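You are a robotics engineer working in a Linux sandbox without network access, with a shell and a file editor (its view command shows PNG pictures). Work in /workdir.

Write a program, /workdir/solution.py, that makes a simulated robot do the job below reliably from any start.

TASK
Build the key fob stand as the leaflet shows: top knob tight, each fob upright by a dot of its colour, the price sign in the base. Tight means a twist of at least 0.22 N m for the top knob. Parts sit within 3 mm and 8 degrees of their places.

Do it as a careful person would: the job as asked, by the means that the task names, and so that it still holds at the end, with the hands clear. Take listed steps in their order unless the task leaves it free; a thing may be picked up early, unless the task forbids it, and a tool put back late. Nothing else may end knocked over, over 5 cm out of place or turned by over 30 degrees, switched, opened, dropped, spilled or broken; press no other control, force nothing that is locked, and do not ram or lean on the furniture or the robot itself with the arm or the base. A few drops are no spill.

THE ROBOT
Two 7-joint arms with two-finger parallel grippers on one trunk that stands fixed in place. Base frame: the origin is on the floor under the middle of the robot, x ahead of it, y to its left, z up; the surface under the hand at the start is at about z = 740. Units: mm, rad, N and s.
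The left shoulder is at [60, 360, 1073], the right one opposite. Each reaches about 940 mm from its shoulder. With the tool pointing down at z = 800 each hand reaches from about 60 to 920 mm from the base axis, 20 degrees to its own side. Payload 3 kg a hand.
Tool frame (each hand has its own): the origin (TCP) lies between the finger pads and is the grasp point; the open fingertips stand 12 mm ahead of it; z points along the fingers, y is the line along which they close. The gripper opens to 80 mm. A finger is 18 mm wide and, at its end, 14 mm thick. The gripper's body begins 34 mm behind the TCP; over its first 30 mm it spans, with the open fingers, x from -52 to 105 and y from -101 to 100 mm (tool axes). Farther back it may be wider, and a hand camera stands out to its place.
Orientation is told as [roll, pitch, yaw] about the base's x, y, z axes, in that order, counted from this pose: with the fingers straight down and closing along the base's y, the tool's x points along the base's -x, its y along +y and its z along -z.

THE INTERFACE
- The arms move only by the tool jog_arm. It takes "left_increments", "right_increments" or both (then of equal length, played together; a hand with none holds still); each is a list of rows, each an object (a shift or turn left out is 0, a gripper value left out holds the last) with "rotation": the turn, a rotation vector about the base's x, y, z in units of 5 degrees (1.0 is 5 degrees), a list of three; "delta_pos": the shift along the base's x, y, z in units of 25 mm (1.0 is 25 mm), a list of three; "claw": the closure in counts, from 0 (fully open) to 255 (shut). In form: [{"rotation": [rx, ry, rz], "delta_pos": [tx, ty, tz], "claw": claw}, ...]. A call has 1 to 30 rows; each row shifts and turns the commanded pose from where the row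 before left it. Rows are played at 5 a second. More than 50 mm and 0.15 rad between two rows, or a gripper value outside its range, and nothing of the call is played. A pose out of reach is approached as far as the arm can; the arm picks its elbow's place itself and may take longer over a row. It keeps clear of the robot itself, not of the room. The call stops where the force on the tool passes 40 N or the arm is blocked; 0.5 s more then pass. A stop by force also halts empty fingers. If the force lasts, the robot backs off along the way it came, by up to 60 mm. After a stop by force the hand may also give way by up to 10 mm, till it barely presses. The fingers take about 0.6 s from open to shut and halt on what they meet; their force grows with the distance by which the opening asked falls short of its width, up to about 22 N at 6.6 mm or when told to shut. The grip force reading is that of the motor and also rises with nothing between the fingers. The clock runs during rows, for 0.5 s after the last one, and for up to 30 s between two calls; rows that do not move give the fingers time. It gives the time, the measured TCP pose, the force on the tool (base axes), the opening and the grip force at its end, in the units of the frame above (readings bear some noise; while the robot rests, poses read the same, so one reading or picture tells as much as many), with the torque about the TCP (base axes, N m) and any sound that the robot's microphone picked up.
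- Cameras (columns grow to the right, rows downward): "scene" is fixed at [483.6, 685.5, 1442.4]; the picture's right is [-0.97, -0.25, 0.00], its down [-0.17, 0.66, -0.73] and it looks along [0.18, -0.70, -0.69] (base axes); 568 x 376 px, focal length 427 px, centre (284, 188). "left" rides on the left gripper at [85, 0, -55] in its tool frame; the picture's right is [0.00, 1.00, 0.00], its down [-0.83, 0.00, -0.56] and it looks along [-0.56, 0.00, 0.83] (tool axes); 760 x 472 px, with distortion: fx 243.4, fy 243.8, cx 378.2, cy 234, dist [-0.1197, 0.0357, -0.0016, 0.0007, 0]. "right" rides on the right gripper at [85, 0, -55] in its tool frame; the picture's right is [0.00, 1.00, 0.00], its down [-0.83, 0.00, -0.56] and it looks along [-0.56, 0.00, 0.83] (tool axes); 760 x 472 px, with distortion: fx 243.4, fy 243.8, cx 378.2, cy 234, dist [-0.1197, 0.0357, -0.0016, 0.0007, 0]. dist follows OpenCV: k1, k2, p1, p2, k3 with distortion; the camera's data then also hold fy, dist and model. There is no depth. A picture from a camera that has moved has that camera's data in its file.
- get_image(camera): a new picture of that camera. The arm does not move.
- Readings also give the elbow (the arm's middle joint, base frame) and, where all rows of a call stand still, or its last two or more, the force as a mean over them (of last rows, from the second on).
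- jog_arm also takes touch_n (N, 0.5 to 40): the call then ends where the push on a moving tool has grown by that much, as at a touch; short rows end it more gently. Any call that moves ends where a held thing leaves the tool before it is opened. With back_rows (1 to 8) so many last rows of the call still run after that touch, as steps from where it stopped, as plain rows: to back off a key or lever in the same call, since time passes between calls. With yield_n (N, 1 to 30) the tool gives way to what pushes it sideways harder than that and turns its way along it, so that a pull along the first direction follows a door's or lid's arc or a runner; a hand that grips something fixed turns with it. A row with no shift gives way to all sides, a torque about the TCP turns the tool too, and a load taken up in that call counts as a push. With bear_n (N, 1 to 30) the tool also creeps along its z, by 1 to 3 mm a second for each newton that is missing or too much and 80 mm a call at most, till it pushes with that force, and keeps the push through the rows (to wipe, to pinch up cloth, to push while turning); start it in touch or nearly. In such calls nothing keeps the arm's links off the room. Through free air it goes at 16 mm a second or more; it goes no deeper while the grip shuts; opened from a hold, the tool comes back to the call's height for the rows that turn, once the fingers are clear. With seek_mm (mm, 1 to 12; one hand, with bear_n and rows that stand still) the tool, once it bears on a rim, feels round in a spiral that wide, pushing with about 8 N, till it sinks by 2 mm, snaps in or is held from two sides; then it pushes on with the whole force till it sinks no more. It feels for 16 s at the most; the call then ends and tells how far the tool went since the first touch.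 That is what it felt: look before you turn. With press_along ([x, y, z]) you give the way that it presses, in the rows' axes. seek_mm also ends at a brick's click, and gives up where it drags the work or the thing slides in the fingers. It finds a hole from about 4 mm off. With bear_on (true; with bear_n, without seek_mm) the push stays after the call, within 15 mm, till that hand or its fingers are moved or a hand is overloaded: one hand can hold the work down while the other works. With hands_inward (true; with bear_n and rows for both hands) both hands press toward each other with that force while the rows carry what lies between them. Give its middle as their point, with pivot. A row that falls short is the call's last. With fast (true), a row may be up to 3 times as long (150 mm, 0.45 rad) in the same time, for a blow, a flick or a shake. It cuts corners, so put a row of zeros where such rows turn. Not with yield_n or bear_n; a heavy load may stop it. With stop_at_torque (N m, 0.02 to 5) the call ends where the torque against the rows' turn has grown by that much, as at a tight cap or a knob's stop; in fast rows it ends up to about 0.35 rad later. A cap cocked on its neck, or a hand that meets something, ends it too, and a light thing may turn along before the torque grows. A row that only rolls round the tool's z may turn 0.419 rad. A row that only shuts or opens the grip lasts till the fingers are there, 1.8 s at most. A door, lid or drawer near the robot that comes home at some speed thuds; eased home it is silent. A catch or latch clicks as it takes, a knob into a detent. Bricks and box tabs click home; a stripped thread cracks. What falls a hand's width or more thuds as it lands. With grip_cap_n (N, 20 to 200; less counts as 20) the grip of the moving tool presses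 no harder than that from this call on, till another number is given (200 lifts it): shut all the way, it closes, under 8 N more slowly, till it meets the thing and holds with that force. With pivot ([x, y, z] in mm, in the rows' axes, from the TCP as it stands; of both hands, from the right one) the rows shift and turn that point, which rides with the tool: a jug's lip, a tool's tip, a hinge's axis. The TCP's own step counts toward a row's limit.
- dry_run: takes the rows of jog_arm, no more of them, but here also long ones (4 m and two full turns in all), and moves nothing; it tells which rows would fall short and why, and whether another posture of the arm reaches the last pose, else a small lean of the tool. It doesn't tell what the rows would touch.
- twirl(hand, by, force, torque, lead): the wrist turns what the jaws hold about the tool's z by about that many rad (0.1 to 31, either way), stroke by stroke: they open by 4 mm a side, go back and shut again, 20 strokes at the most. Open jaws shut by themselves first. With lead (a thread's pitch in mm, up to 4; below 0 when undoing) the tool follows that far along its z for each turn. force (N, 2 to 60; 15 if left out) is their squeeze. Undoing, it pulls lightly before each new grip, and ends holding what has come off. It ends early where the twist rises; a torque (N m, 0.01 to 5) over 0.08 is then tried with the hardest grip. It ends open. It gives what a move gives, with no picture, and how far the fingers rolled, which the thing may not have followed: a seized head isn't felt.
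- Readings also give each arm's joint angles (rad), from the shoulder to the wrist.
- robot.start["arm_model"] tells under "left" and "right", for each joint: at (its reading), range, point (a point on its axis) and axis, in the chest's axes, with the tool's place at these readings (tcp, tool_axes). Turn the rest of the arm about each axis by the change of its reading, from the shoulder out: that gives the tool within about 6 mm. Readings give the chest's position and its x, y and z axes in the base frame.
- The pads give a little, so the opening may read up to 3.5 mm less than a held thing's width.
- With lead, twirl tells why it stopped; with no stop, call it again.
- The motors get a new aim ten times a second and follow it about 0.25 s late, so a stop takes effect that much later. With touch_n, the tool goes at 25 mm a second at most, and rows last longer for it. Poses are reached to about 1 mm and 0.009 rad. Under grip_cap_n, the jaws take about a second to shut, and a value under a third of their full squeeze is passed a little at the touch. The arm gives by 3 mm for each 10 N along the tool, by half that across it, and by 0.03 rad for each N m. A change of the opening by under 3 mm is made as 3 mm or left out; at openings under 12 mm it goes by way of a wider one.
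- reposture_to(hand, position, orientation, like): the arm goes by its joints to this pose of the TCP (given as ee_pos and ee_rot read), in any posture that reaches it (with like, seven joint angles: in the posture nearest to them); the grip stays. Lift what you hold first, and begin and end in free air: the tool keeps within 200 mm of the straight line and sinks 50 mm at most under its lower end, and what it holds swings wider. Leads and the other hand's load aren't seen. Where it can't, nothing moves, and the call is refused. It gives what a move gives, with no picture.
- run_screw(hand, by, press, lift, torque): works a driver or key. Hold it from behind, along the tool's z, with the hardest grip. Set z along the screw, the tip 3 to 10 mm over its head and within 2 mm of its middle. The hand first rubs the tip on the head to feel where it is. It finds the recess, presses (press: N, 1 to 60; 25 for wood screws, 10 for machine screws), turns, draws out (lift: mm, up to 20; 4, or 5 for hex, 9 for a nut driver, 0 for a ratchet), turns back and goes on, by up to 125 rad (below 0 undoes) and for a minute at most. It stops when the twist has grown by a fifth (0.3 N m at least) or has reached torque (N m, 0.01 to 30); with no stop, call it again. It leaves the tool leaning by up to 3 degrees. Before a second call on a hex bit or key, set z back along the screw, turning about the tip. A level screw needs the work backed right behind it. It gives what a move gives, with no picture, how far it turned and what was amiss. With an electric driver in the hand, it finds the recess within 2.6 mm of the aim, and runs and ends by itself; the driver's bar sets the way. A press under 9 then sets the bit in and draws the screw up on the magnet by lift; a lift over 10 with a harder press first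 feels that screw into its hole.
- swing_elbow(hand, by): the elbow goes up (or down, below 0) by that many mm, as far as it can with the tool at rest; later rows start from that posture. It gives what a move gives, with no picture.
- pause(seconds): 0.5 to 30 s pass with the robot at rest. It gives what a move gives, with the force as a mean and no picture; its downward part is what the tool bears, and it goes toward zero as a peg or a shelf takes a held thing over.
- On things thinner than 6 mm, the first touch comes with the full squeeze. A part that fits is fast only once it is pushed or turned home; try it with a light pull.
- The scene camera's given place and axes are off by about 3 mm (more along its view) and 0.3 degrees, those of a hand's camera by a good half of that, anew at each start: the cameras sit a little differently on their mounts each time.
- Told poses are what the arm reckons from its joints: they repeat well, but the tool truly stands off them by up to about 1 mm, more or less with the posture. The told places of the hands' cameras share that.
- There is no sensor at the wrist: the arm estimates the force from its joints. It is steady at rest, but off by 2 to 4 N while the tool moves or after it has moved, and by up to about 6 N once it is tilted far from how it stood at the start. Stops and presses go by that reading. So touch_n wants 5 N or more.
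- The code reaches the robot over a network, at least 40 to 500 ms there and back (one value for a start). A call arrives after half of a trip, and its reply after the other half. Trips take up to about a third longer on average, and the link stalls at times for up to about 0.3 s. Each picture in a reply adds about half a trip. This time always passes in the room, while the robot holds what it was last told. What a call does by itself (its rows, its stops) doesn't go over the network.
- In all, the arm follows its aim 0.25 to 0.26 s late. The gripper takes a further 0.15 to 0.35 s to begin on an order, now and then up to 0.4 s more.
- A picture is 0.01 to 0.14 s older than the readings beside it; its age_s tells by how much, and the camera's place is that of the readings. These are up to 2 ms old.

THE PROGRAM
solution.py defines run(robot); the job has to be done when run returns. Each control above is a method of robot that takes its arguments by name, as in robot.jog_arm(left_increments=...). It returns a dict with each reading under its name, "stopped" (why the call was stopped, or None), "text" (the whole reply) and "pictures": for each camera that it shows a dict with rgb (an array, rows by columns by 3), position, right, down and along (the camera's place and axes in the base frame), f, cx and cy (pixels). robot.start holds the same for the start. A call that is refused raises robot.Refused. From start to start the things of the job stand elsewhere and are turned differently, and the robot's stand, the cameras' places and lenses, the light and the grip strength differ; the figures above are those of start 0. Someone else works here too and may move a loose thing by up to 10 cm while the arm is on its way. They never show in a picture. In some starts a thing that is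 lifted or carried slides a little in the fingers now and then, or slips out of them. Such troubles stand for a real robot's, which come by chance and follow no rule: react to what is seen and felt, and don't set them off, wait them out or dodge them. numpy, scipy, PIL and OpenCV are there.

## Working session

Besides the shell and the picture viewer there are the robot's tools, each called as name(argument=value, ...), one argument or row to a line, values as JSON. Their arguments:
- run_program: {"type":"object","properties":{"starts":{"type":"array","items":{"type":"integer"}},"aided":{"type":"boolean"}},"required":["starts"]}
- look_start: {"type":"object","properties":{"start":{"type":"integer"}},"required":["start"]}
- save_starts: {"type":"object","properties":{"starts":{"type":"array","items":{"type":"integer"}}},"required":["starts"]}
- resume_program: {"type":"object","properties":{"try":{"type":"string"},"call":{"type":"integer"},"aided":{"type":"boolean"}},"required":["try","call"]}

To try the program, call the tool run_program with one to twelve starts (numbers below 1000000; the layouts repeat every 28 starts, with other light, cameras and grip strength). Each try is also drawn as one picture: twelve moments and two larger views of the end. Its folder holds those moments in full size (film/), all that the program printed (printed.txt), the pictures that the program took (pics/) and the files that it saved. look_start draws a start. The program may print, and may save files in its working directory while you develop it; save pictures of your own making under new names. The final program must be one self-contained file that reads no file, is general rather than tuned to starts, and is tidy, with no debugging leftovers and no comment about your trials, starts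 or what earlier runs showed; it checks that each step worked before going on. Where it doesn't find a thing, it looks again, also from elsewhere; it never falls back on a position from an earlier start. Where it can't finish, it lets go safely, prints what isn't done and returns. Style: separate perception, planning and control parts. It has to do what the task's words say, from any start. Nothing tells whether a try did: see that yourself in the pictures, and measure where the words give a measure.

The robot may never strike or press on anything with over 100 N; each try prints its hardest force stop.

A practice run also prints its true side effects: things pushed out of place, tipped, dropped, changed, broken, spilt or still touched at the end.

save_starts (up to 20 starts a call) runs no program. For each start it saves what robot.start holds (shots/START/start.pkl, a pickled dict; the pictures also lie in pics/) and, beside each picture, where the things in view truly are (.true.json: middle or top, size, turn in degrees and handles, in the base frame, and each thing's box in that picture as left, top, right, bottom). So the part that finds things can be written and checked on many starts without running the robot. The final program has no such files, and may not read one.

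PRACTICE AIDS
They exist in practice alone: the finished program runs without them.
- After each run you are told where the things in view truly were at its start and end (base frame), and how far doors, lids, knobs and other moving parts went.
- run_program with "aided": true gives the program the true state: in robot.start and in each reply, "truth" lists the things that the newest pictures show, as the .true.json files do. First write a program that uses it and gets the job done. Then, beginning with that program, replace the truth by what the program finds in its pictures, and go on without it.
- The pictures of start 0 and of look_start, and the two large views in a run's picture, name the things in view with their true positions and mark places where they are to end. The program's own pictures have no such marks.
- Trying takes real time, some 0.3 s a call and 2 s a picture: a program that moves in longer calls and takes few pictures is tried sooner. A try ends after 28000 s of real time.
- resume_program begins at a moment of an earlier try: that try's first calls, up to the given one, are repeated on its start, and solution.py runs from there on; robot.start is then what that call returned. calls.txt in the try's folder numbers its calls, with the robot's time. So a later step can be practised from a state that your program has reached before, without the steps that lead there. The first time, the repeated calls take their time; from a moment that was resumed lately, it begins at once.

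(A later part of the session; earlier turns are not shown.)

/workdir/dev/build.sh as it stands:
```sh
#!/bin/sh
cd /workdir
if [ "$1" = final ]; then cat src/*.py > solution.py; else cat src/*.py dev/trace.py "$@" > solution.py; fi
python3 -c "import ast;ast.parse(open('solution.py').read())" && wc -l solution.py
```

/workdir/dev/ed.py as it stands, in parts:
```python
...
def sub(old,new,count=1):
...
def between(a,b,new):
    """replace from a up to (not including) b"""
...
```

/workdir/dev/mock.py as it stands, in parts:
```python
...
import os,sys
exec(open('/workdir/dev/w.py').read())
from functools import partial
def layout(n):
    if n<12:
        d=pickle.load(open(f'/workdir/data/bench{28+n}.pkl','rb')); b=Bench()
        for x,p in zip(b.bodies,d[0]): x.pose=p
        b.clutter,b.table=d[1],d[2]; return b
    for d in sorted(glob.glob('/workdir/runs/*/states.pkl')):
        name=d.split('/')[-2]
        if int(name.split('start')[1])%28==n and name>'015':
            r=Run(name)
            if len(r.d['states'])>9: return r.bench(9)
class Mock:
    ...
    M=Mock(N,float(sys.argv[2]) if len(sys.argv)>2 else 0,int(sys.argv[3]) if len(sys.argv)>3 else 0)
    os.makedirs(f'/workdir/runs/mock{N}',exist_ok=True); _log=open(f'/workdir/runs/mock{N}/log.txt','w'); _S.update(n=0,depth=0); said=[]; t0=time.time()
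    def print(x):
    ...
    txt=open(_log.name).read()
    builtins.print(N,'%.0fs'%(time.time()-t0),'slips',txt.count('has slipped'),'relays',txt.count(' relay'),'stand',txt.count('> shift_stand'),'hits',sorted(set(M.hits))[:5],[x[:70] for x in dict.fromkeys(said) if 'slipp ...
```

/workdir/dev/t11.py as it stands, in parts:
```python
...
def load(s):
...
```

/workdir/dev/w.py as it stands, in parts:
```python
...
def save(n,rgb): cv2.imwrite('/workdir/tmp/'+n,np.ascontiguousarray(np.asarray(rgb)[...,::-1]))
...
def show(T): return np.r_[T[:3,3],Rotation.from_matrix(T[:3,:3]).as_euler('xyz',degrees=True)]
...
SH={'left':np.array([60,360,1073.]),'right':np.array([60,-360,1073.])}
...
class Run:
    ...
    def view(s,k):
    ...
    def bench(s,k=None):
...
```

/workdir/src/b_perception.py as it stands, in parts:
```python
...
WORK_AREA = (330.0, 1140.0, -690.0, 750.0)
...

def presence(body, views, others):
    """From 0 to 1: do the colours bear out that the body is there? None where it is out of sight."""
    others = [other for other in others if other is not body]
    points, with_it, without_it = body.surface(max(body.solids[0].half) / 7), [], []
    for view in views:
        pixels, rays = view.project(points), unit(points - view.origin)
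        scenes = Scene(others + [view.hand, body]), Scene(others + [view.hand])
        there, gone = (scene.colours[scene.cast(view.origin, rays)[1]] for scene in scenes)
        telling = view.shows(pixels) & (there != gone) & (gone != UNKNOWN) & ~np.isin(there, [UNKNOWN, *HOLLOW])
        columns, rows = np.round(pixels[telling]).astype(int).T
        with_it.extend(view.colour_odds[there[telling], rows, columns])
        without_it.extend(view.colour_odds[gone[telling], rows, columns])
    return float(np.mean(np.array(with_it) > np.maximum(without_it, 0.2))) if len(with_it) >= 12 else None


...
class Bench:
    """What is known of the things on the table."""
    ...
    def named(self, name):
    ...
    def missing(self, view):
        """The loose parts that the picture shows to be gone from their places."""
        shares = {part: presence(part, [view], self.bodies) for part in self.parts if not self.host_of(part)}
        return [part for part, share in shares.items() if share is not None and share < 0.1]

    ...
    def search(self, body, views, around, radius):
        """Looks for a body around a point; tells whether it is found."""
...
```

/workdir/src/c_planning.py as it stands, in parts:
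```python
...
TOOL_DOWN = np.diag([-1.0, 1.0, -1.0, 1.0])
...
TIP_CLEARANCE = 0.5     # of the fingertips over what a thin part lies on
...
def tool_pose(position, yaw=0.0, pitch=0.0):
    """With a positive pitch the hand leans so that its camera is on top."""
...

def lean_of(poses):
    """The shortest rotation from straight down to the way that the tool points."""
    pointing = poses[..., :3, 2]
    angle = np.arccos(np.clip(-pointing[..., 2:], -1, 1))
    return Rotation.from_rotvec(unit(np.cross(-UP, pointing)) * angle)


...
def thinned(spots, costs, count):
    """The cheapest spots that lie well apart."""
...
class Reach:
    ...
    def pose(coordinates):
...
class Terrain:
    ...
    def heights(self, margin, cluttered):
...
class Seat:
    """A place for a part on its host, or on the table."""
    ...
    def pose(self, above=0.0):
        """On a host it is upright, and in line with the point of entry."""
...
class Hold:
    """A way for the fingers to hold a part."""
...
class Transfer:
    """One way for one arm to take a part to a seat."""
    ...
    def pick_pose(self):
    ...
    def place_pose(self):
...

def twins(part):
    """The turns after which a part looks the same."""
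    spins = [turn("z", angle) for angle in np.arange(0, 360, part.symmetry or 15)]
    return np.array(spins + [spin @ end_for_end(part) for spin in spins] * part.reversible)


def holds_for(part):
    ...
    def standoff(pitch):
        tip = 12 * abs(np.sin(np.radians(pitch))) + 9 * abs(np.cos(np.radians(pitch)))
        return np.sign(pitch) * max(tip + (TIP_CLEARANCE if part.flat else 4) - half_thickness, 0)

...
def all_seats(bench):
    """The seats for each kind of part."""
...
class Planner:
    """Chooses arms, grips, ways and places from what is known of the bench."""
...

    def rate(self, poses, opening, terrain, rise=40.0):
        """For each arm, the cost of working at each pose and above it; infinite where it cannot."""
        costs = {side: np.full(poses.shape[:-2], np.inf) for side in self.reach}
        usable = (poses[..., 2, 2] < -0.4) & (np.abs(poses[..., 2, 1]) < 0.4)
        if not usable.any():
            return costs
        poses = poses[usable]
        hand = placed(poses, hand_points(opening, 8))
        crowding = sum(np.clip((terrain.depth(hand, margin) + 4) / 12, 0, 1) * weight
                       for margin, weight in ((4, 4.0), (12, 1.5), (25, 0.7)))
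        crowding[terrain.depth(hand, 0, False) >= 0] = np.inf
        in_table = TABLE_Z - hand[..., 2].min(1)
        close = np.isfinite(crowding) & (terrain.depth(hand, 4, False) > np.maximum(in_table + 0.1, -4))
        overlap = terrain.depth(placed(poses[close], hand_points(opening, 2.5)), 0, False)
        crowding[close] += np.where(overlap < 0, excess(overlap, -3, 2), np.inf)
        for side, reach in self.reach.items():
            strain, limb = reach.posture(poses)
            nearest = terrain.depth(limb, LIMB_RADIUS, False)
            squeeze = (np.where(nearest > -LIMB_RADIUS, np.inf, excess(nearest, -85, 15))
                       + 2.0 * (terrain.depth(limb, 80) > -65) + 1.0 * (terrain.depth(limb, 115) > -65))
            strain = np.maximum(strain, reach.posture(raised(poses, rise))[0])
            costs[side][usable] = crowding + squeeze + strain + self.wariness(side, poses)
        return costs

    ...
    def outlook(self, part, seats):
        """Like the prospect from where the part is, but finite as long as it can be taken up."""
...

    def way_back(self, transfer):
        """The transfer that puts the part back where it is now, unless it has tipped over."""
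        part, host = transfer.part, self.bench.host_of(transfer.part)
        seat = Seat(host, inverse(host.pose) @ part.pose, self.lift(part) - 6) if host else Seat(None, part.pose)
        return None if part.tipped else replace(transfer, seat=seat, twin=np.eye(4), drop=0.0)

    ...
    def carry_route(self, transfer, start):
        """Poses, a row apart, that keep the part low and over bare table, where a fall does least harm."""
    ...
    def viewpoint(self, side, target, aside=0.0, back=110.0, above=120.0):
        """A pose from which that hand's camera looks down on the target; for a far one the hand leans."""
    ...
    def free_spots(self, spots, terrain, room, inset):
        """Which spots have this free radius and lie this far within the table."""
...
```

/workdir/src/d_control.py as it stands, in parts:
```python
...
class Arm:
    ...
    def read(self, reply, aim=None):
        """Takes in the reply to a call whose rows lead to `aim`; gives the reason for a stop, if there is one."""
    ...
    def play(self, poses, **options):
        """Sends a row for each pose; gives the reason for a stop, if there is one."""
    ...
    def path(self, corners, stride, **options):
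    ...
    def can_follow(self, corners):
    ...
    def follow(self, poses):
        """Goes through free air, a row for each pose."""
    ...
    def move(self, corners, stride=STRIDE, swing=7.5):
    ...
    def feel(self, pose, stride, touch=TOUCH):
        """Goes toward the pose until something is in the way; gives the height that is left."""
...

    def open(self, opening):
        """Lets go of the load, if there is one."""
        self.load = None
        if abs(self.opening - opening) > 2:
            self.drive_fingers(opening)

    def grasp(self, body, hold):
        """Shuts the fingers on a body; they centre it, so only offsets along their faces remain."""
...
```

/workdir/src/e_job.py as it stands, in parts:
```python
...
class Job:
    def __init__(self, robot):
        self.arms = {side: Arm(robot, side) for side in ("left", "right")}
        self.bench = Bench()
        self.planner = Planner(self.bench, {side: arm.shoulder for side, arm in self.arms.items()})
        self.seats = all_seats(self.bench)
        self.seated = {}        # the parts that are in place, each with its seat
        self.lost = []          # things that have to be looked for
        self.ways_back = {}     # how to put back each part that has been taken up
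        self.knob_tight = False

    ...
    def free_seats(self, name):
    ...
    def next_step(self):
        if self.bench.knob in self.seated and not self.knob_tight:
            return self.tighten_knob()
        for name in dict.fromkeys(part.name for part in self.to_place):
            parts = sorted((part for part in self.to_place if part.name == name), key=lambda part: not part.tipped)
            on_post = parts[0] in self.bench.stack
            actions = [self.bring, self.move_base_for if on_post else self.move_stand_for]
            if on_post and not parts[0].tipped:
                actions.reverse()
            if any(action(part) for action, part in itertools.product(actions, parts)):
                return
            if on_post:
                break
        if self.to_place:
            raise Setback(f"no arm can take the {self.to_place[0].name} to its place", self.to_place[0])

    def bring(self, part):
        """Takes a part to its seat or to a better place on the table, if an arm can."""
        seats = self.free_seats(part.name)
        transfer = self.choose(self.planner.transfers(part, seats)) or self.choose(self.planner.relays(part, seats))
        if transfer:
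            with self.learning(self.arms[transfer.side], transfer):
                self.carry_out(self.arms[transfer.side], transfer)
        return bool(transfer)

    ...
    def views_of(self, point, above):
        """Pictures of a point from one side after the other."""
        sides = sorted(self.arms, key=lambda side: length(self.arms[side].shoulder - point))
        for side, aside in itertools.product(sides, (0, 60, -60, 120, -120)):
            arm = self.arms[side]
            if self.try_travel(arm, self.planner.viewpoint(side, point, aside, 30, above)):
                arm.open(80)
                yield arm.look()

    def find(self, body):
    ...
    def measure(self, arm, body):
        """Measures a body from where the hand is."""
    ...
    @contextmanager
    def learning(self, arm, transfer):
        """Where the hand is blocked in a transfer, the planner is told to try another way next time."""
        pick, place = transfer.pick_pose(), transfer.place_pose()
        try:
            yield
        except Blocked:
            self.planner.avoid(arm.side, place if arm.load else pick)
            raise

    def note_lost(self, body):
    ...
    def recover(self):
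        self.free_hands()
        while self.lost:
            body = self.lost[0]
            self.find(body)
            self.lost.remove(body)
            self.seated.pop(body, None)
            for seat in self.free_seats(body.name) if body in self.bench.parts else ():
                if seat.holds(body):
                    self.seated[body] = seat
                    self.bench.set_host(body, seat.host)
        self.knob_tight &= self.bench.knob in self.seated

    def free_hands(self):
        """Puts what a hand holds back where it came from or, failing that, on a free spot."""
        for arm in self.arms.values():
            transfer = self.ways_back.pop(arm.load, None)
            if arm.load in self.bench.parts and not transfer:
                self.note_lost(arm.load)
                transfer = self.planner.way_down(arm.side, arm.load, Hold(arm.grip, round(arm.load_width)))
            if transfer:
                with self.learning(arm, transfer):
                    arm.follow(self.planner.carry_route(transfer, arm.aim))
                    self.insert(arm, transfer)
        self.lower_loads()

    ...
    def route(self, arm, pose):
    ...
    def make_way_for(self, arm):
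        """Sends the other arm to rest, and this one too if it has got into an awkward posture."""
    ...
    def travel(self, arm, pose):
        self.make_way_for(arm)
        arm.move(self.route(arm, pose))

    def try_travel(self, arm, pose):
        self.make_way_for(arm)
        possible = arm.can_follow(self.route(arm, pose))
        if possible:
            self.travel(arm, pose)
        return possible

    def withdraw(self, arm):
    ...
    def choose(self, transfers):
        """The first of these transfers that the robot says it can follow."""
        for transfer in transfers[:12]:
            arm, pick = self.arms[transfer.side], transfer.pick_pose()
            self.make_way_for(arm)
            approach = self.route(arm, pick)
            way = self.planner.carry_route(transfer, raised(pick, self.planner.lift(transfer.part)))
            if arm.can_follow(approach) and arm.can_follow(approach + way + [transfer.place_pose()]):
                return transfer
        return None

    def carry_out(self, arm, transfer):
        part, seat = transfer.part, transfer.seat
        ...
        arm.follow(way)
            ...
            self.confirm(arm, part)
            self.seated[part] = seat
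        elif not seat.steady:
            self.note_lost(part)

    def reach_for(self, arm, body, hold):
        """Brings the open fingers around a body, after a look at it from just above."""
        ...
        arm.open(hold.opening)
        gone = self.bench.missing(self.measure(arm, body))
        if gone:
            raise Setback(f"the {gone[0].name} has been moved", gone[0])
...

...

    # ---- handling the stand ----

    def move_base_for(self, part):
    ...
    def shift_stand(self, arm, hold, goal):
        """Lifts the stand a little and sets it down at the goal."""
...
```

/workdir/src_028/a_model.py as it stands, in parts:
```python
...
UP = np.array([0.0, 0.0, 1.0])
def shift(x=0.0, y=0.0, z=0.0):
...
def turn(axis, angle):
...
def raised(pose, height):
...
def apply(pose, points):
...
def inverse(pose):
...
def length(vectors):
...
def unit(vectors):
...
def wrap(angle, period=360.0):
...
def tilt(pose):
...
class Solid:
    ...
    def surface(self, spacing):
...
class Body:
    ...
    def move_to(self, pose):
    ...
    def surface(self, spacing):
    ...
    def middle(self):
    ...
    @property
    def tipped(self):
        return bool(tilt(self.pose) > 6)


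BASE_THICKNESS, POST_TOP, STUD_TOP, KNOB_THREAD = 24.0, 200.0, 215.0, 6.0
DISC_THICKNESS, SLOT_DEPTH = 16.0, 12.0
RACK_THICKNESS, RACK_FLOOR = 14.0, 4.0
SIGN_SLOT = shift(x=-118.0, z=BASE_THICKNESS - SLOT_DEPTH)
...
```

View /workdir/tmp/a.png

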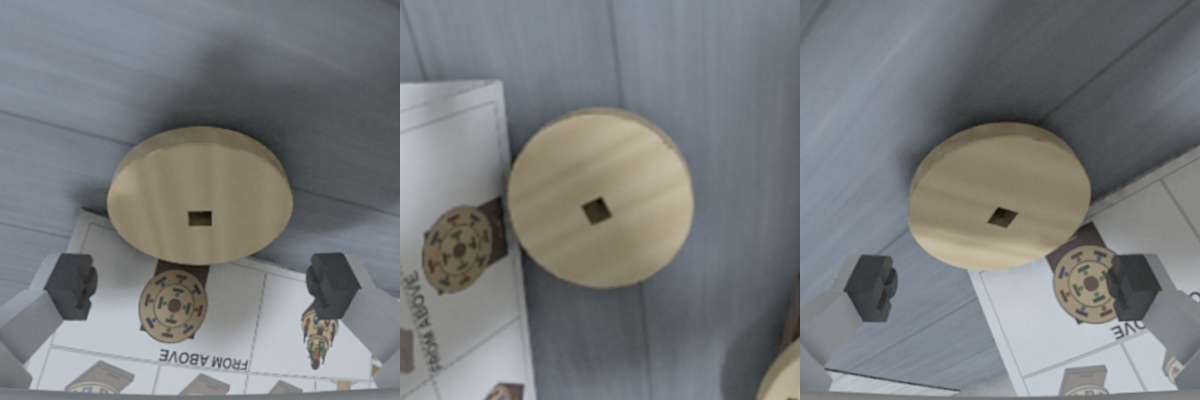

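```bash
cd /workdir; cat > tmp/m.py <<'E'
exec(open('/workdir/dev/w.py').read())
import re,os
seen=set()
for d in sorted(glob.glob('runs/0[123]*_start*')):
    if not os.path.exists(d+'/states.pkl') or d[5:8] in ('023','024','025','026','027','029','030'): continue
    try: r=pickle.load(open(d+'/states.pkl','rb'))
    except Exception: continue
    names=[b.name for b in Bench().bodies]; H=[b.height for b in Bench().bodies]; why=None
    for l in open(d+'/log.txt'):
        m=re.search(r'PRINT Trying again, as the (.*) (is not where it was|has been moved|has slipped)',l)
        if m: why=m.groups()
        m=re.search(r'search (.*) pic (\d+) (\d+) True \[([^]]*)\]',l)
        if m and why and why[0]==m[1]:
            if why[1]!='has slipped' and 'fob' not in m[1]:
                i=names.index(m[1]); P0=apply(r['states'][int(m[2])-1]['poses'][i],UP*H[i]/2); P=np.array(m[4].split(),float)
                key=(d[9:],m[1])
                if length((P-P0)[:2])>15 and key not in seen:
                    seen.add(key); f=lambda p:min(length((p-s)[:2]) for s in SH.values())
                    print(d[5:8],d[14:],l.split()[0],m[1],P0[:2].round(),'d',(P-P0)[:2].round(),round(length((P-P0)[:2])),'reach',round(f(P0)),'->',round(f(P)))
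            why=None
E
python3 tmp/m.py; cat dev/mock.py | head -150
```

```text
019 29 241 base [746.  61.] d [20. 21.] 29 reach 748 -> 758
020 29 129 knob [565.  21.] d [-74.  43.] 86 reach 608 -> 523
021 53 72 long sleeve [481. 492.] d [-14. -75.] 76 reach 441 -> 411
021 62 199 base [680. 118.] d [ -7. -22.] 23 reach 665 -> 667
021 66 33 base [888.  58.] d [ 5. 68.] 69 reach 882 -> 865
022 61 105 long sleeve [807. 309.] d [ 48. -45.] 66 reach 748 -> 800
022 62 163 knob [555. 469.] d [55.  2.] 55 reach 507 -> 561
028 69 114 orange sleeve [565.   3.] d [-4. 58.] 58 reach 619 -> 584
028 73 98 small tier [ 834. -181.] d [ 64. -54.] 83 reach 795 -> 847
028 79 137 orange sleeve [625. 213.] d [  0. -60.] 60 reach 583 -> 601
031 80 35 short sleeve [624. 300.] d [80. 43.] 91 reach 567 -> 644
031 84 119 orange sleeve [686. 356.] d [ -5. -71.] 71 reach 626 -> 626
031 89 78 large tier [906. 129.] d [63. 43.] 77 reach 876 -> 928
031 90 163 orange sleeve [583.  25.] d [-27.  47.] 54 reach 621 -> 574
031 91 117 orange sleeve [432. 384.] d [ 52. -44.] 68 reach 373 -> 425
"""mock.py LAYOUTS [slip probability] [seed]: kinematic stand-in for the robot; the belief is the truth."""
import os,sys
exec(open('/workdir/dev/w.py').read())
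from functools import partial
def layout(n):
    if n<12:
        d=pickle.load(open(f'/workdir/data/bench{28+n}.pkl','rb')); b=Bench()
        for x,p in zip(b.bodies,d[0]): x.pose=p
        b.clutter,b.table=d[1],d[2]; return b
    for d in sorted(glob.glob('/workdir/runs/*/states.pkl')):
        name=d.split('/')[-2]
        if int(name.split('start')[1])%28==n and name>'015':
            r=Run(name)
            if len(r.d['states'])>9: return r.bench(9)
class Mock:
    class Refused(Exception): pass
    def __init__(s,n,p,seed):
        s.start=pickle.load(open(f'/workdir/shots/{n}/start.pkl','rb')); s.p=p; s.rng=np.random.default_rng(seed*100+n); s.t=0
        s.pose={k:tool_pose(s.start[k+'_ee_pos']) for k in SH}; s.w={k:80. for k in SH}; s.fuse=None; s.hits=[]; s.fallen={}; s.turns=0
    def reply(s,stopped=None):
        d=dict(stopped=stopped,text='',t=s.t)
        for k,T in s.pose.items():
            d.update({k+'_ee_pos':T[:3,3],k+'_ee_rot':Rotation.from_matrix((T@TOOL_DOWN)[:3,:3]).as_euler('xyz'),k+'_width':s.w[k],k+'_wrist_torque':[0,0,s.turns*.05],k+'_contact_force':[0,0,0],k+'_joint angles':[0]*7})
        return d
    def inside(s,P,bodies):
        out=[]
        for b in bodies:
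            if length(P-b.middle).min()>200: continue
            sc=Scene([b]); l=np.abs(np.einsum('sji,spj->spi',sc.axes,P[None]-sc.centres[:,None])); l[sc.round,:,:2]=length(l[sc.round,:,:2])[...,None]
            if (l<sc.half[:,None]-.3).all(2).any(): out.append(b.name)
        return out+['table']*int(P[:,2].min()<TABLE_Z-.3)
    def land(s,b,bench):
        x,y=b.middle[:2]; h=b.surface(8)[:,2].min()-TABLE_Z; T=Terrain(bench.besides(b),bench.clutter)
        for k in range(500):
            att=turn('z',s.rng.uniform(0,360))
            if b.flat or 'sleeve' in b.name and h>50 and s.rng.random()<.7: att=att@turn('y',90)@turn('z',90*(b.flat and s.rng.random()<.1))
            t=replace(b,pose=shift(*(np.r_[x,y]+s.rng.normal(0,20+k/5,2)))@att@shift(z=-b.height/2)); P=t.surface(6); H=T.depth(P[:,None]*(1,1,0),0)
            if np.ptp(H)<1 and H.max()<770 and cv2.pointPolygonTest(bench.table,tuple(t.middle[:2]),True)>-15: return raised(t.pose,H.max()-P[:,2].min())
    def jog_arm(s,**k):
        side='left' if 'left_increments' in k else 'right'; job=_S['job']; arm=job.arms[side]; bench=job.bench
        s.turns=s.turns+1 if 'bear_n' in k else 0
        for row in k[side+'_increments']:
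            d,r=np.array(row['delta_pos'])*25,np.array(row['rotation'])*5; s.t+=.2
            if length(d)>50 or length(r)>8.59: raise s.Refused('row too long %s %s'%(d,r))
            T=s.pose[side]; T=shift(*T[:3,3]+d)@motion(np.r_[0,0,0,r])@shift(*-T[:3,3])@T
            fam=arm.load.family() if arm.load else []
            rest=[replace(b,pose=s.fallen[b]) if b in s.fallen else b for b in bench.bodies if b not in fam]
            if 'claw' in row:
                s.w[side]=80*(1-row['claw']/255); s.fuse=None
                if row['claw']==255:
                    P=apply(inverse(T),np.vstack([b.surface(1.5) for b in rest if length(b.middle-T[:3,3])<130])); P=P[(np.abs(P-(0,0,1))<(9,40,11)).all(1)]
                    s.w[side]=np.ptp(P[:,1])-.5 if len(P) else 0.
                    if s.rng.random()<s.p: s.fuse=s.rng.integers(6,30)
            elif 'bear_n' not in k:
                hit=s.inside(apply(T,hand_points(round(s.w[side]+1),6)),rest)
                if hit and 'touch_n' in k: s.pose[side]=raised(T,length(d)/2); return s.reply("touch; row's line "+str(hit))
                if arm.load and 'touch_n' not in k and length(d[:2])>2.5: hit+=['load:'+n for n in s.inside(apply(T@inverse(arm.pose),np.vstack([b.surface(6) for b in fam])),rest)]
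                if hit: s.hits.append((_S['n'],hit[0]))
            s.pose[side]=T
            if s.fuse is not None and arm.load and 'touch_n' not in k:
                s.fuse-=1
                if s.fuse<=0:
                    b=arm.load; b.move_to(T@inverse(arm.grip)); s.fuse=None; s.w[side]=0.
                    s.fallen[b]=raised(b.pose,TABLE_Z-b.pose[2,3]) if b is bench.base else s.land(b,bench); return s.reply('left the tool')
        return s.reply()
    def dry_run(s,**k): return dict(text='ok')
    def twirl(s,**k): return s.reply('torque')
    def reposture_to(s,hand,position,**k): s.pose[hand]=tool_pose(position); return s.reply()
os.makedirs('/workdir/runs_mock',exist_ok=True); os.chdir('/workdir/runs_mock')
def fake_survey(self):
    b=layout(N)
    for x,y in zip(self.bench.bodies,b.bodies): x.pose=y.pose
    self.bench.clutter,self.bench.table=b.clutter,b.table
def fake_search(self,body,views,*a):
    if body.flat and .3<abs(body.pose[2,0])<.45: M.fallen[body]=M.land(body,self)
    if body in M.fallen:
        pose=M.fallen.pop(body)
        if body in self.parts: pose,host=self.resting(body,righted(body,pose),0); self.set_host(body,host)
        body.move_to(pose)
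    return True
Job.survey=fake_survey; Bench.search=fake_search; Arm.look=lambda s:None; Bench.refine=lambda *a:True; Bench.sits=lambda *a:True; Bench.grip_seen=lambda s,p,v,g:g
Bench.missing=lambda *a:[]
exec(open('/workdir/dev/trace.py').read())
if __name__=='__main__':
  for N in eval('np.r_[%s]'%sys.argv[1]):
    if layout(N) is None: continue
    M=Mock(N,float(sys.argv[2]) if len(sys.argv)>2 else 0,int(sys.argv[3]) if len(sys.argv)>3 else 0)
    os.makedirs(f'/workdir/runs/mock{N}',exist_ok=True); _log=open(f'/workdir/runs/mock{N}/log.txt','w'); _S.update(n=0,depth=0); said=[]; t0=time.time()
    def print(x):
        L('PRINT',x); said.append(x)
        if x.startswith('Trying again, as no arm'): raise Setback('dead end')
    try: _run(_Spy(M))
    except Exception: builtins.print(traceback.format_exc()[-600:])
    b=_S['job'].bench; pickle.dump(dict(states=[],clutter=b.clutter,table=b.table,end=_state()),open(f'/workdir/runs/mock{N}/states.pkl','wb'))
    txt=open(_log.name).read()
    builtins.print(N,'%.0fs'%(time.time()-t0),'slips',txt.count('has slipped'),'relays',txt.count(' relay'),'stand',txt.count('> shift_stand'),'hits',sorted(set(M.hits))[:5],[x[:70] for x in dict.fromkeys(said) if 'slipped' not in x and 'is built' not in x],flush=True)
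```

```bash
cd /workdir; cp -r src src_031; cat > tmp/e1.py <<'E'
exec(open('/workdir/dev/ed.py').read())
# A: missing
sub('''def presence(body, views, others):
    """From 0 to 1: do the colours bear out that the body is there? None where it is out of sight."""
''','''def presence(body, views, others, least=0.0):
    """From 0 to 1: do the colours bear out that the body is there? None unless that share of it is in sight."""
''')
sub('''    return float(np.mean(np.array(with_it) > np.maximum(without_it, 0.2))) if len(with_it) >= 12 else None
''','''    in_sight = len(with_it) >= max(12, least * len(points))
    return float(np.mean(np.array(with_it) > np.maximum(without_it, 0.2))) if in_sight else None
''')
sub('''presence(part, [view], self.bodies) for part in self.parts''','''presence(part, [view], self.bodies, 0.3) for part in self.parts''')
sub('''        gone = self.bench.missing(self.measure(arm, body))
''','''        gone = [part for part in self.bench.missing(self.measure(arm, body)) if part not in self.found]
''')
sub('''        self.ways_back = {} ''','''        self.found = []         # things that have been looked for since the last part was seated
        self.ways_back = {} ''')
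sub('''            self.lost.remove(body)
''','''            self.found.append(self.lost.pop(0))
''')
sub('''            self.seated[part] = seat
        elif''','''            self.seated[part], self.found = seat, []
        elif''')
# B, C: planning
sub('''    def tipped(self):
        return bool(tilt(self.pose) > 6)
''','''    def tipped(self):
        return bool(tilt(self.pose) > 6)

    @property
    def overturned(self):
        return bool(tilt(self.pose) > 135)
''')
sub('''def twins(part):''','''class Tipping:
    """One finger under the rim of a tier tips it up about its far edge, or lets it down."""
    STEEP = 70.0

    def __init__(self, tier, heading, finger):
        self.radius, self.finger = tier.solids[0].half[0], finger
        self.hinge = shift(*tier.middle[:2], tier.surface(8)[:, 2].min()) @ turn("z", heading) @ shift(-self.radius - 5)

    def tool(self, angle, opening, depth):
        """The pose in which the rim lies this far up the face of the lower finger."""
        lean = np.interp(angle, (0, self.STEEP), (33, 90 - self.STEEP))
        return (self.hinge @ turn("y", -angle) @ shift(2 * self.radius) @ turn("y", angle + lean)
                @ tool_pose((0, 0, 0), -90 * self.finger) @ shift(0, -self.finger * opening / 2, depth - 12))

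    def sweep(self):
        """The way of the open hand from beside the tier to where this stands steeply."""
        angles = np.linspace(np.degrees(np.arcsin(7 / self.radius)), self.STEEP, 7)
        poses = [self.tool(angle, 80, 7) for angle in angles]
        return [shift(*15 * self.hinge[:3, 0]) @ poses[0], *poses]

    def pinch(self, opening=DISC_THICKNESS):
        return self.tool(self.STEEP, opening, 24)

    def seat(self):
        """Where the tier stands before it is let down."""
        return Seat(None, self.hinge @ turn("y", -self.STEEP) @ shift(self.radius), steady=False)


def twins(part):''')
sub('''    def rate(self, poses, opening, terrain, rise=40.0):''','''    def rate(self, poses, opening, terrain, rise=40.0, slant=0.4):''')
sub('''(np.abs(poses[..., 2, 1]) < 0.4)''','''(np.abs(poses[..., 2, 1]) < slant)''')
sub('''    def way_back(self, transfer):''','''    def turnovers(self, tier):
        """Ways to right a tier, the best first: cost, arm, finger, and the headings for tipping it up and down."""
        headings, fingers, found = range(0, 360, 20), (-1, 1), []
        sweeps = np.array([[Tipping(tier, heading, finger).sweep() for heading in headings] for finger in fingers])
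        for side, costs in self.rate(sweeps, 80, self.terrain(tier), 20, 0.6).items():
            for finger, ups, downs in zip(fingers, costs.max(-1), costs.max(-1)[::-1]):
                found += [(first + second - abs(wrap(up - down)) / 200, side, finger, up, down)
                          for up, first in zip(headings, ups) for down, second in zip(headings, downs)]
        return sorted(way for way in found if np.isfinite(way[0]))

    def drags(self, tier, seats):
        """Ways to pull a tier with the fingertips to where it is easier to take, the best first: arm, hold and goal."""
        def ease():
            return (self.turnovers(tier) + [(np.inf,)])[0][0] if tier.overturned else self.outlook(tier, seats)

        start, radius, terrain, found = tier.pose, round(tier.solids[0].half[0]), self.terrain(tier), []
        top = apply(start, UP * DISC_THICKNESS * (not tier.overturned))
        pulls = np.array([np.outer(range(30, 200, 10), turn("z", heading)[:2, 0]) for heading in range(0, 360, 10)])
        free = self.free_spots(top[:2] + pulls.reshape(-1, 2), terrain, radius + 4, radius).reshape(pulls.shape[:2])
        pulls = pulls[np.minimum.accumulate(free, 1)]
        distances = np.min([length(top[:2] + pulls - reach.shoulder[:2]) for reach in self.reach.values()], 0)
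        now = ease()
        for pull in thinned(pulls, distances + 0.7 * length(pulls), 16):
            tier.move_to(shift(*pull) @ start)
            point, then = top + np.r_[unit(pull), 0] * (radius - 10) * (not tier.overturned), ease()
            presses = np.array([tool_pose(point + (tip_depth(pitch) + TIP_CLEARANCE) * UP, yaw, pitch)
                                for yaw in range(0, 360, 15) for pitch in (0, 20, 35, 45)])
            for side, costs in self.rate(np.array([presses, shift(*pull) @ presses]), 0, terrain).items():
                cost, press = min(zip(costs.max(0), presses), key=lambda one: one[0])
                if then < now and np.isfinite(cost):
                    hold = Hold(inverse(start) @ press, 0, shallow=True, room=0)
                    found.append((cost + then + length(pull) / 100, side, hold, pull))
        tier.move_to(start)
        return [way[1:] for way in sorted(found, key=lambda way: way[0])]

    def way_back(self, transfer):''')
sub('''        tip = 12 * abs(np.sin(np.radians(pitch))) + 9 * abs(np.cos(np.radians(pitch)))
        return np.sign(pitch) * max(tip + ''','''        return np.sign(pitch) * max(tip_depth(90 - pitch) + ''')
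sub('''def lean_of(poses):''','''def tip_depth(pitch):
    """How far the fingertips reach below the TCP."""
    return 12 * abs(np.cos(np.radians(pitch))) + 9 * abs(np.sin(np.radians(pitch)))


def lean_of(poses):''')
sub('the best first: arm, hold and goal.','the best first: arm, hold and pull.')
# job
sub('''                actions.reverse()
''','''                actions.reverse()
            if "tier" in name:
                actions += [self.right_tier, self.drag_tier]
''')
sub('''    def try_travel(self, arm, pose):
        self.make_way_for(arm)
        possible = arm.can_follow(self.route(arm, pose))
        if possible:
            self.travel(arm, pose)
        return possible
''','''    def can_travel(self, arm, pose, *further):
        self.make_way_for(arm)
        return arm.can_follow([*self.route(arm, pose), *further])
''')
sub('''            arm = self.arms[side]
            if self.try_travel(arm, self.planner.viewpoint(side, point, aside, 30, above)):
''','''            arm, pose = self.arms[side], self.planner.viewpoint(side, point, aside, 30, above)
            if self.can_travel(arm, pose):
                self.travel(arm, pose)
''')
sub('''            arm = self.arms[side]
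            self.make_way_for(arm)
            if arm.can_follow(self.route(arm, base.pose @ grip) + [goal @ grip]):
                self.shift_stand(arm, Hold(grip, base.grip_width), goal)
''','''            if self.can_travel(self.arms[side], base.pose @ grip, goal @ grip):
                self.shift_stand(self.arms[side], Hold(grip, base.grip_width), goal)
''')
sub('''            self.make_way_for(arm)
            approach = self.route(arm, pick)
''','')
sub('''if arm.can_follow(approach) and arm.can_follow(approach + way + [transfer.place_pose()]):''','''if self.can_travel(arm, pick) and self.can_travel(arm, pick, *way, transfer.place_pose()):''')
between('''    def learning(self, arm, transfer):''','''        try:
            yield''','''    def learning(self, arm, pick, place):
        """Where the hand is blocked at one of these poses, the planner is told to try another way next time."""
''')
sub('''self.learning(self.arms[transfer.side], transfer):''','''self.learning(self.arms[transfer.side], transfer.pick_pose(), transfer.place_pose()):''')
sub('''self.learning(arm, transfer):''','''self.learning(arm, arm.aim, transfer.place_pose()):''')
sub('''    # ---- handling the stand ----
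''','''    # ---- tiers whose hubs are out of reach ----

    def drag_tier(self, tier):
        """Presses the shut fingers on a tier and pulls it to a better place, if there is one."""
        for side, hold, pull in self.planner.drags(tier, self.free_seats(tier.name))[:12]:
            arm, press = self.arms[side], tier.pose @ hold.pose
            if self.can_travel(arm, press, shift(*pull) @ press):
                with self.learning(arm, press, press):
                    self.reach_for(arm, tier, hold)
                self.note_lost(tier)
                tier.move_to(shift(*pull) @ tier.pose)
                arm.wipe(pull)
                self.withdraw(arm)
                return True
        return False

    def right_tier(self, tier):
        """Turns a tier over where it lies, if it is upside down and there is room."""
        for _, side, finger, up, down in self.planner.turnovers(tier)[:60:3] if tier.overturned else ():
            arm, way = self.arms[side], Tipping(tier, up, finger).sweep() + Tipping(tier, down, -finger).sweep()[::-1]
            if self.can_travel(arm, *way):
                with self.learning(arm, way[0], way[-1]):
                    self.reach_for(arm, tier, Hold(inverse(tier.pose) @ way[0], 80, shallow=True))
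                    self.note_lost(tier)
                    self.turn_over(arm, tier, Tipping(tier, up, finger), Tipping(tier, down, -finger))
                return True
        return False

    def turn_over(self, arm, tier, up, down):
        """Tips a tier up with one finger, pinches its rim, and lets it down on the other finger."""
        hold = Hold(inverse(down.seat().pose()) @ down.pinch(), DISC_THICKNESS)
        transfer = Transfer(0, arm.side, tier, hold, down.seat(), np.eye(4))
        arm.follow(arm.path(up.sweep() + [up.pinch(80)], 5))
        for opening in (58, 36, 24):
            arm.move([up.pinch(opening)], 5)
            arm.open(opening)
        tier.move_to(arm.pose @ inverse(hold.pose))
        arm.grasp(tier, hold)
        arm.move([raised(arm.aim, 15)], 6)
        arm.follow(self.planner.carry_route(transfer, arm.aim))
        arm.feel(down.pinch(), 3)
        for opening in (36, 58, 80):
            arm.open(opening)
            arm.move([down.pinch(opening)], 5)
        arm.follow(arm.path([raised(pose, 2) for pose in down.sweep()[-2::-1]], 5))
        tier.move_to(down.hinge @ shift(down.radius))
        self.withdraw(arm)

    # ---- handling the stand ----
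''')
sub('''    def open(self, opening):''','''    def wipe(self, offset):
        """Moves sideways while pressing down."""
        self.play([self.aim] * 6 + self.path([shift(*offset) @ self.aim], 9), bear_n=15, press_along=[0, 0, -1])
        self.aim = self.pose

    def open(self, opening):''')
E
python3 tmp/e1.py; cat > tmp/v.py <<'E'
exec(open('/workdir/dev/w.py').read())
for run,name in (('031_start82','small tier'),('031_start89','large tier')):
    B=Run(run).bench(); P=Planner(B,SH); t=B.named(name); S=all_seats(B)[name]; t0=time.time()
    if t.overturned:
        W=P.turnovers(t); print(len(W),[(round(float(w[0]),1),)+w[1:] for w in W[:60:9]],time.time()-t0)
    D=P.drags(t,S); print(len(D),time.time()-t0)
    for s,h,p in D[:4]: print(s,show(t.pose@h.pose@TOOL_DOWN),p)
r=Run('031_start87'); B=r.bench(20); print([b.name for b in B.missing(r.view(20))])
r=Run('031_start90'); 
for k in range(20,25): print(k,[b.name for b in r.bench(k).missing(r.view(k))])
E
python3 tmp/v.py
```

```text
0 [] 0.2787141799926758
0 0.5524458885192871
0 0.8128933906555176
[]
20 []
21 []
22 []
23 []
24 []
```

```bash
cd /workdir; W=150 dev/ev 031_start90 110 126; cat > tmp/v.py <<'E'
exec(open('/workdir/dev/w.py').read())
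ims=[]
for run,name in (('031_start82','small tier'),('031_start89','large tier')):
    r=Run(run); B=r.bench(); P=Planner(B,SH); t=B.named(name)
    H=P.terrain().heights(0,True); im=cv2.applyColorMap(np.uint8(np.clip((H-740)**.6*9,0,255)),cv2.COLORMAP_JET)[...,::-1].copy()
    cv2.polylines(im,[np.int32((B.table.reshape(-1,2)-WORK_AREA[::2])[:,::-1])],True,(255,255,255),1)
    cv2.circle(im,tuple(np.int32(t.middle[:2]-WORK_AREA[::2])[::-1]),int(t.solids[0].half[0]),(255,0,255),2)
    ims.append(cv2.resize(im[::-1,::-1],None,fx=.6,fy=.6))
save('a.png',np.vstack(ims)); print(WORK_AREA)
E
python3 tmp/v.py; sed -n '/    def survey(self, views)/,/    def refine/p' src/b_perception.py; grep -n "def clutter" -A28 src/b_perception.py
```

```text
111 = choose -> T(right small tier c3.6 pick[840.8 -92.7 772. 0. -15. 57.7] place[756.9 69.3 925.5 0. -15. 38.3] drop27)
113 fit refine base pic 21 [756.6 68.9 738.4 0 0.3 -7.1] d [0.6 0. -0.28 0.15 0.05 -0.46] sup 0.86
116 fit refine small tier pic 22 [841.7 -91.1 739.2 -0.1 0.2 12.6] d [0.81 1.59 -0.76 -0.08 0.14 -0.08] sup 0.87
116  the knob has been moved.
125 search knob pic 24 2 True [553.2 469.4 752.] z [-0.0, -0.0, 1.0] xz 0.00 None
125 = better_spot [small tier,orange sleeve,knob] -> None
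(330.0, 1140.0, -690.0, 750.0)
    def survey(self, views):
        """Finds all things, the big ones and the surest first; returns those that it cannot find."""
        top, found = TopView(views), []
        things = [self.base, self.rack, self.holder, *self.stack]
        for round_ones in (False, True):
            known = [body for thing in found for body in thing.family()]
            sightings = [(score, pose, body) for body in things if (body.symmetry == 0) == round_ones
                         for score, pose in top.sightings(body, standing(body), known)]
            for score, pose, body in sorted(sightings, key=lambda sighting: -sighting[0]):
                taken = any(length(pose[:3, 3] - other.pose[:3, 3]) < 28 for other in found)
                if score > SIGHTED and body not in found and not taken:
                    body.move_to(pose)
                    found.append(body)
        if len(found) == len(things):
            self.table = outline(np.vstack([thing.surface(10) for thing in things]))
            self.map_clutter(views)
        return [thing for thing in things if thing not in found]

    def map_clutter(self, views):
        top = TopView(views, cell=6)
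        heights = top.clutter(self.bodies)
        # A flat patch of strange colour looks tall as well, but a rack is set up with room for a hand.
        for body in [*self.fobs, self.sign]:
            heights[length(top.grid - body.pose[:2, 3]) < 135] = 0
        self.clutter = [(top.grid[contour[:, 0, 1], contour[:, 0, 0]], TABLE_Z + height)
                        for height in np.unique(heights[heights > 0])
                        for contour in cv2.findContours(np.uint8(heights >= height), cv2.RETR_EXTERNAL,
                                                        cv2.CHAIN_APPROX_SIMPLE)[0]]

    def refine(self, body, views):
307:    def clutter(self, bodies):
308-        """How high each cell may be filled by things that are neither the table nor these bodies."""
309-        depths = [view.render(bodies)[0] for view in self.views]
310-        levels = (3, 12, 24, 36, 48, 66, 90, 130, 190, 280)
311-        height, filled = np.zeros(self.grid.shape[:2]), np.ones(self.grid.shape[:2], bool)
312-        for level, above in zip(levels, levels[1:]):
313-            strange, plain = 0, 0
314-            for (view, pixels, distance, seen), depth in zip(self.sights(TABLE_Z + level), depths):
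315-                known = sample(depth, pixels, cv2.INTER_NEAREST)
316-                odd = np.isinf(known) & (sample(view.colour_odds[PLAIN].sum(0), pixels) < 0.5)
317-                strange, plain = strange + (seen & odd), plain + (seen & ~odd & (known > distance))
318-            solid = ndimage.binary_opening((strange >= 2) & (4 * plain < strange))
319-            filled &= ndimage.binary_closing(solid, iterations=2) | solid
320-            height[filled] = above
321-        return height
322-
323-
324-def skin(body):
325-    """Points spread evenly over a body, counted from its middle, with the way they face and their colours."""
326-    scene = Scene([replace(body, pose=shift(z=-body.height / 2))])
327-    size, spacing = max(body.height / 2, *body.solids[0].half), body.solids[0].half[1] / 3.5
328-    square = np.mgrid[-size:size:spacing, -size:size:spacing].reshape(2, -1).T + 1
329-    found = []
330-    for axis, side in itertools.product(range(3), (-1, 1)):
331-        normal = side * np.eye(3)[axis]
332-        rays = unit(np.insert(square, axis, 0, 1) - 1e4 * normal)
333-        depths, solids = scene.cast(1e4 * normal, rays)
334-        found += [(1e4 * normal + depth * ray, normal, colour)
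335-                  for depth, ray, colour in zip(depths, rays, scene.colours[solids])
```

View /workdir/tmp/a.png

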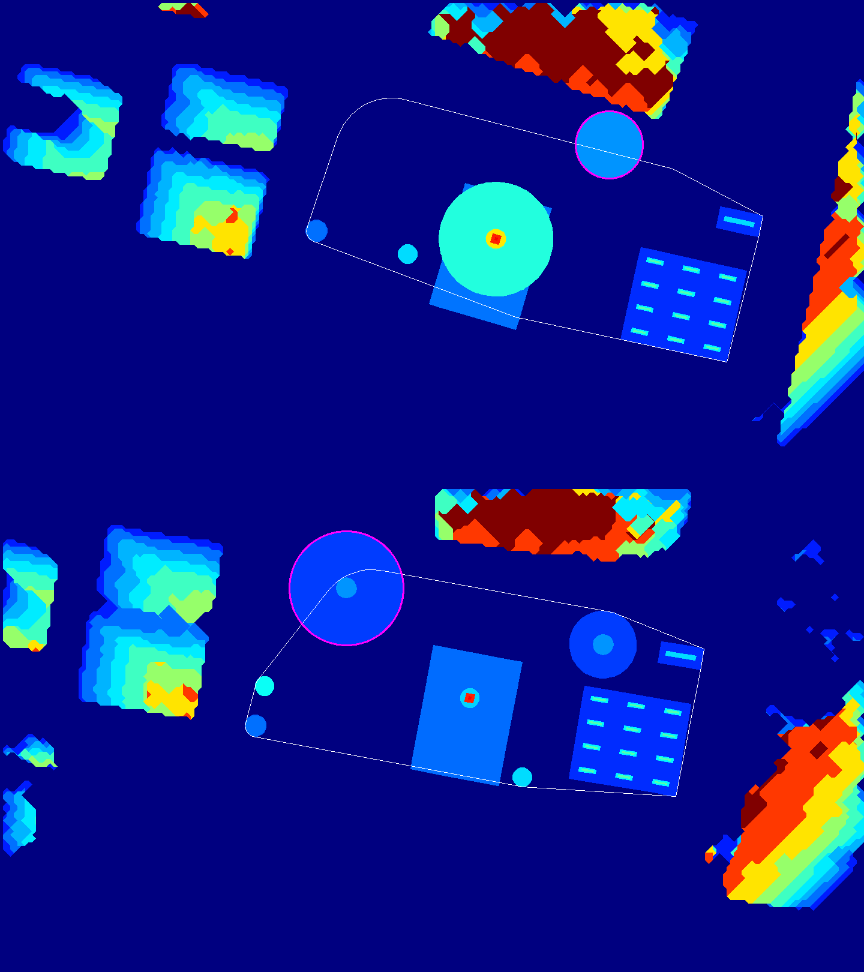

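```bash
cd /workdir; cat > tmp/e1.py <<'E'
exec(open('/workdir/dev/ed.py').read())
sub('''        free = self.free_spots(top[:2] + pulls.reshape(-1, 2), terrain, radius + 4, radius).reshape(pulls.shape[:2])
        pulls = pulls[np.minimum.accumulate(free, 1)]
''','''        free = [self.free_spots(top[:2] + line, terrain, radius + 4, -np.inf) for line in pulls]
        pulls = pulls[np.minimum.accumulate(free, 1)]
        pulls = pulls[self.free_spots(top[:2] + pulls, terrain, radius + 4, 20)]
''')
E
python3 tmp/e1.py; cat > tmp/v.py <<'E'
exec(open('/workdir/dev/w.py').read())
for run,name in (('031_start82','small tier'),('031_start89','large tier')):
    B=Run(run).bench(); P=Planner(B,SH); t=B.named(name); S=all_seats(B)[name]; t0=time.time()
    D=P.drags(t,S); print(len(D),time.time()-t0)
    for s,h,p in D[:4]: print(s,show(t.pose@h.pose@TOOL_DOWN),p)
    if t.overturned and D:
        t.move_to(shift(*D[0][2])@t.pose)
        W=P.turnovers(t); print(len(W),[(round(float(w[0]),1),)+w[1:] for w in W[:60:9]],time.time()-t0)
E
python3 tmp/v.py
```

```text
10 4.39631986618042
right [ 898.34 -265.14  785.35    0.     45.    150.  ] [-70.71 -84.26]
right [ 898.34 -265.14  785.35    0.     45.    150.  ] [ -75.  -129.9]
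right [ 898.34 -265.14  785.35    0.     45.    150.  ] [-60.62 -35.  ]
right [ 898.34 -265.14  785.35    0.     45.    150.  ] [-90.   0.]
40 [(4.2, 'right', -1, 100, 140), (5.2, 'right', 1, 100, 120), (6.8, 'right', -1, 260, 100), (8.2, 'right', 1, 220, 120), (11.5, 'right', -1, 220, 260)] 4.635124683380127
6 6.514443635940552
left [ 885.76  187.02  771.35    0.     45.   -150.  ] [-128.03   22.57]
left [ 885.76  157.5   771.49    0.     35.   -165.  ] [-147.72  -26.05]
left [ 884.47  172.26  771.35    0.     45.   -150.  ] [-80.   0.]
left [ 884.47  172.26  771.35    0.     45.   -150.  ] [-190.    0.]
```

```bash
cd /workdir; cat > tmp/e1.py <<'E'
exec(open('/workdir/dev/ed.py').read())
sub('for pitch in (0, 20, 35, 45)])','for pitch in (0, -20, 20, -30, 35, 45)])')
E
python3 tmp/e1.py; python3 dev/mkresume.py 031_start89 18 'pass' 'b.named("large tier") in job.seated'
```

```text
2425 solution.py
```

resume_program(
  try="031_start89",
  call=78,
)

```text
start 89: the program ran to its end; ended at 273 s after 46 calls; force stops 0; side effects: none; picture: runs/032_start89/film.png
truly, at the start (base frame, mm): stand base middle [816.0, -79.0, 847.0], turned -101.0 degrees; short sleeve middle [683.0, -11.0, 750.0], turned -109.0 degrees; long sleeve middle [807.0, 309.0, 767.0], turned -42.0 degrees; orange sleeve middle [655.0, -121.0, 762.0], turned -128.0 degrees; large tier middle [906.0, 130.0, 755.0], turned -170.0 degrees; small tier middle [877.0, -255.0, 755.0], turned -172.0 degrees; red key fob middle [666.0, -230.0, 778.0], turned -99.0 degrees; blue key fob middle [656.0, -291.0, 778.0], turned -99.0 degrees; red key fob middle [705.0, -236.0, 778.0], turned -99.0 degrees; blue key fob middle [695.0, -297.0, 778.0], turned -99.0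 degrees; red key fob middle [745.0, -243.0, 778.0], turned -99.0 degrees; blue key fob middle [735.0, -304.0, 778.0], turned -99.0 degrees; red key fob middle [784.0, -249.0, 778.0], turned -99.0 degrees; blue key fob middle [774.0, -310.0, 778.0], turned -99.0 degrees; green key fob middle [646.0, -352.0, 778.0], turned -99.0 degrees; green key fob middle [685.0, -359.0, 778.0], turned -99.0 degrees
truly, at the end (base frame, mm): stand base middle [757.0, -28.0, 847.0], turned -101.0 degrees; long sleeve middle [807.0, 309.0, 767.0], turned -42.0 degrees; orange sleeve middle [655.0, -121.0, 762.0], turned -128.0 degrees; large tier middle [787.0, -34.0, 799.0], turned 169.0 degrees; small tier middle [877.0, -255.0, 755.0], turned -172.0 degrees; red key fob middle [666.0, -230.0, 778.0], turned -99.0 degrees; blue key fob middle [656.0, -291.0, 778.0], turned -99.0 degrees; red key fob middle [705.0, -236.0, 778.0], turned -99.0 degrees; blue key fob middle [695.0, -297.0, 778.0], turned -99.0 degrees; red key fob middle [745.0, -243.0, 778.0], turned -99.0 degrees; blue key fob middle [735.0, -304.0, 778.0], turned -99.0 degrees; red key fob middle [784.0, -249.0, 778.0], turned -99.0 degrees; blue key fob middle [774.0, -310.0, 778.0], turned -99.0 degrees; green key fob middle [646.0, -352.0, 778.0], turned -99.0 degrees; green key fob middle [685.0, -359.0, 778.0], turned -99.0 degrees; green key fob middle [725.0, -365.0, 778.0], turned -99.0 degrees
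[43] practice step done
[46] Not done: long sleeve not in place, small tier not in place, orange sleeve not in place, knob not in place, re
calls 46 pics 7 sim 272.8 real 216 heard [39]
```

```bash
cd /workdir; W=190 dev/lg 032_start89 0 24 all | head -40; python3 dev/mkresume.py 031_start82 28 'job.note_lost(b.named("small tier"))' 'b.named("small tier") in job.seated or _S["n"]>160'
```

```text
0 = better_spot [large tier,long sleeve,small tier,..5] -> None
0 = choose -> None
0 = choose -> None
1 dry 25 every row is in reach
2 jog l 30 [882.6 181.1 851.] [15.8 39.2 -127.4] F [-0.6 -1.4 -0.3] Tz 0.37 w 80.0 
3 jog l 9 [886.4 186.4 797.2] [0.6 44.7 -149.3] F [0.5 0.5 -0.5] Tz 0.19 w 80.0 
4 jog l 1 [886.3 186.5 797.1] [0.1 44.7 -149.6] F [-0.9 0.3 -2.] Tz 0.13 w 0.0 
5 pic 1 left
5 fit refine large tier pic 1 [969.7 172.8 739.2 0. 0.1 10.6] d [0.65 0.59 -0.8 0. 0.11 0.01] sup 0.87 pres 0.97
6 jog l 1 [886.2 187.1 797.2] [0.2 45.1 -149.9] F [-1.1 -0.7 -2.1] Tz 0.18 w 0.0 
7 jog l 20 {t6.0} [886.2 187. 770.9] [0.2 45.1 -149.9] F [-0.9 0.7 0.] Tz 0.23 w 0.0 STOP 20  touch
8 jog l 1 [886.4 186.7 773.2] [0.2 45.1 -149.9] F [-1.6 -0.2 -2.3] Tz 0.23 w 0.0 
9 jog l 4 {t6.0} [885.9 187.3 770.6] [0.2 45.1 -149.9] F [-3. -1.6 -0.1] Tz 0.30 w 0.0 STOP 4  touch
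9 = feel [886. 187.5 767.6 0. 45. -150.] -> 3.05
10 jog l 1 [886. 187.3 770.6] [0.2 45.1 -149.9] F [-1.8 -1.8 -1.] Tz 0.30 w 0.0 
11 jog l 21 {'bear_n': 15, 'press_along': [0, 0, -1]} [761.9 208.2 770.4] [1.3 45.6 -149.2] F [8.3 -1. 14.5] Tz 0.35 w 0.0 
12 jog l 5 [758.8 209.8 786.5] [0.1 45. -150.] F [0.4 -0.3 -3.4] Tz 0.28 w 0.0 
13 jog l 4 [762.5 208.3 794.9] [1. 45.4 -149.4] F [-1.3 0. -1.8] Tz 0.16 w 0.0 
13 > find large tier
14 dry 17 every row is in reach
15 jog l 30 [812.2 200.9 906.6] [1. -1.1 -16.1] F [0.4 -1.7 -2.3] Tz 0.05 w 0.0 
16 jog l 2 [811.6 202.4 909.5] [0.1 0.5 -11.9] F [-0.2 -1.1 -0.8] Tz 0.05 w 0.0 
17 jog l 1 [811.9 201. 910.1] [-0.1 0.3 -11.9] F [0. -2.7 -0.2] Tz 0.12 w 80.0 
18 pic 2 left
19 dry 6 every row is in reach
20 jog l 12 [807. 175.2 908.1] [-4.7 -2.5 48.3] F [-0.7 -1.1 -3.] Tz 0.15 w 80.0 
21 pic 3 left
21 search large tier pic 3 2 True [857.1 192.2 755.] z [0.0, 0.0, 1.0] xz 0.00 None
21 = better_spot [large tier,long sleeve,small tier,..5] -> None
22 dry 21 every row is in reach
23 dry 24 every row is in reach
23 = choose -> T(left large tier c3.7 pick[857.1 192.2 772. 0 38. -139.5] place[786. -33.5 920.1 0. 38. -160.7] drop105)
24 jog l 30 [792.2 21.8 982.2] [24.9 15.7 -102.5] F [-2.1 -0.5 -3.5] Tz 0.15 w 80.0 
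2425 solution.py
```

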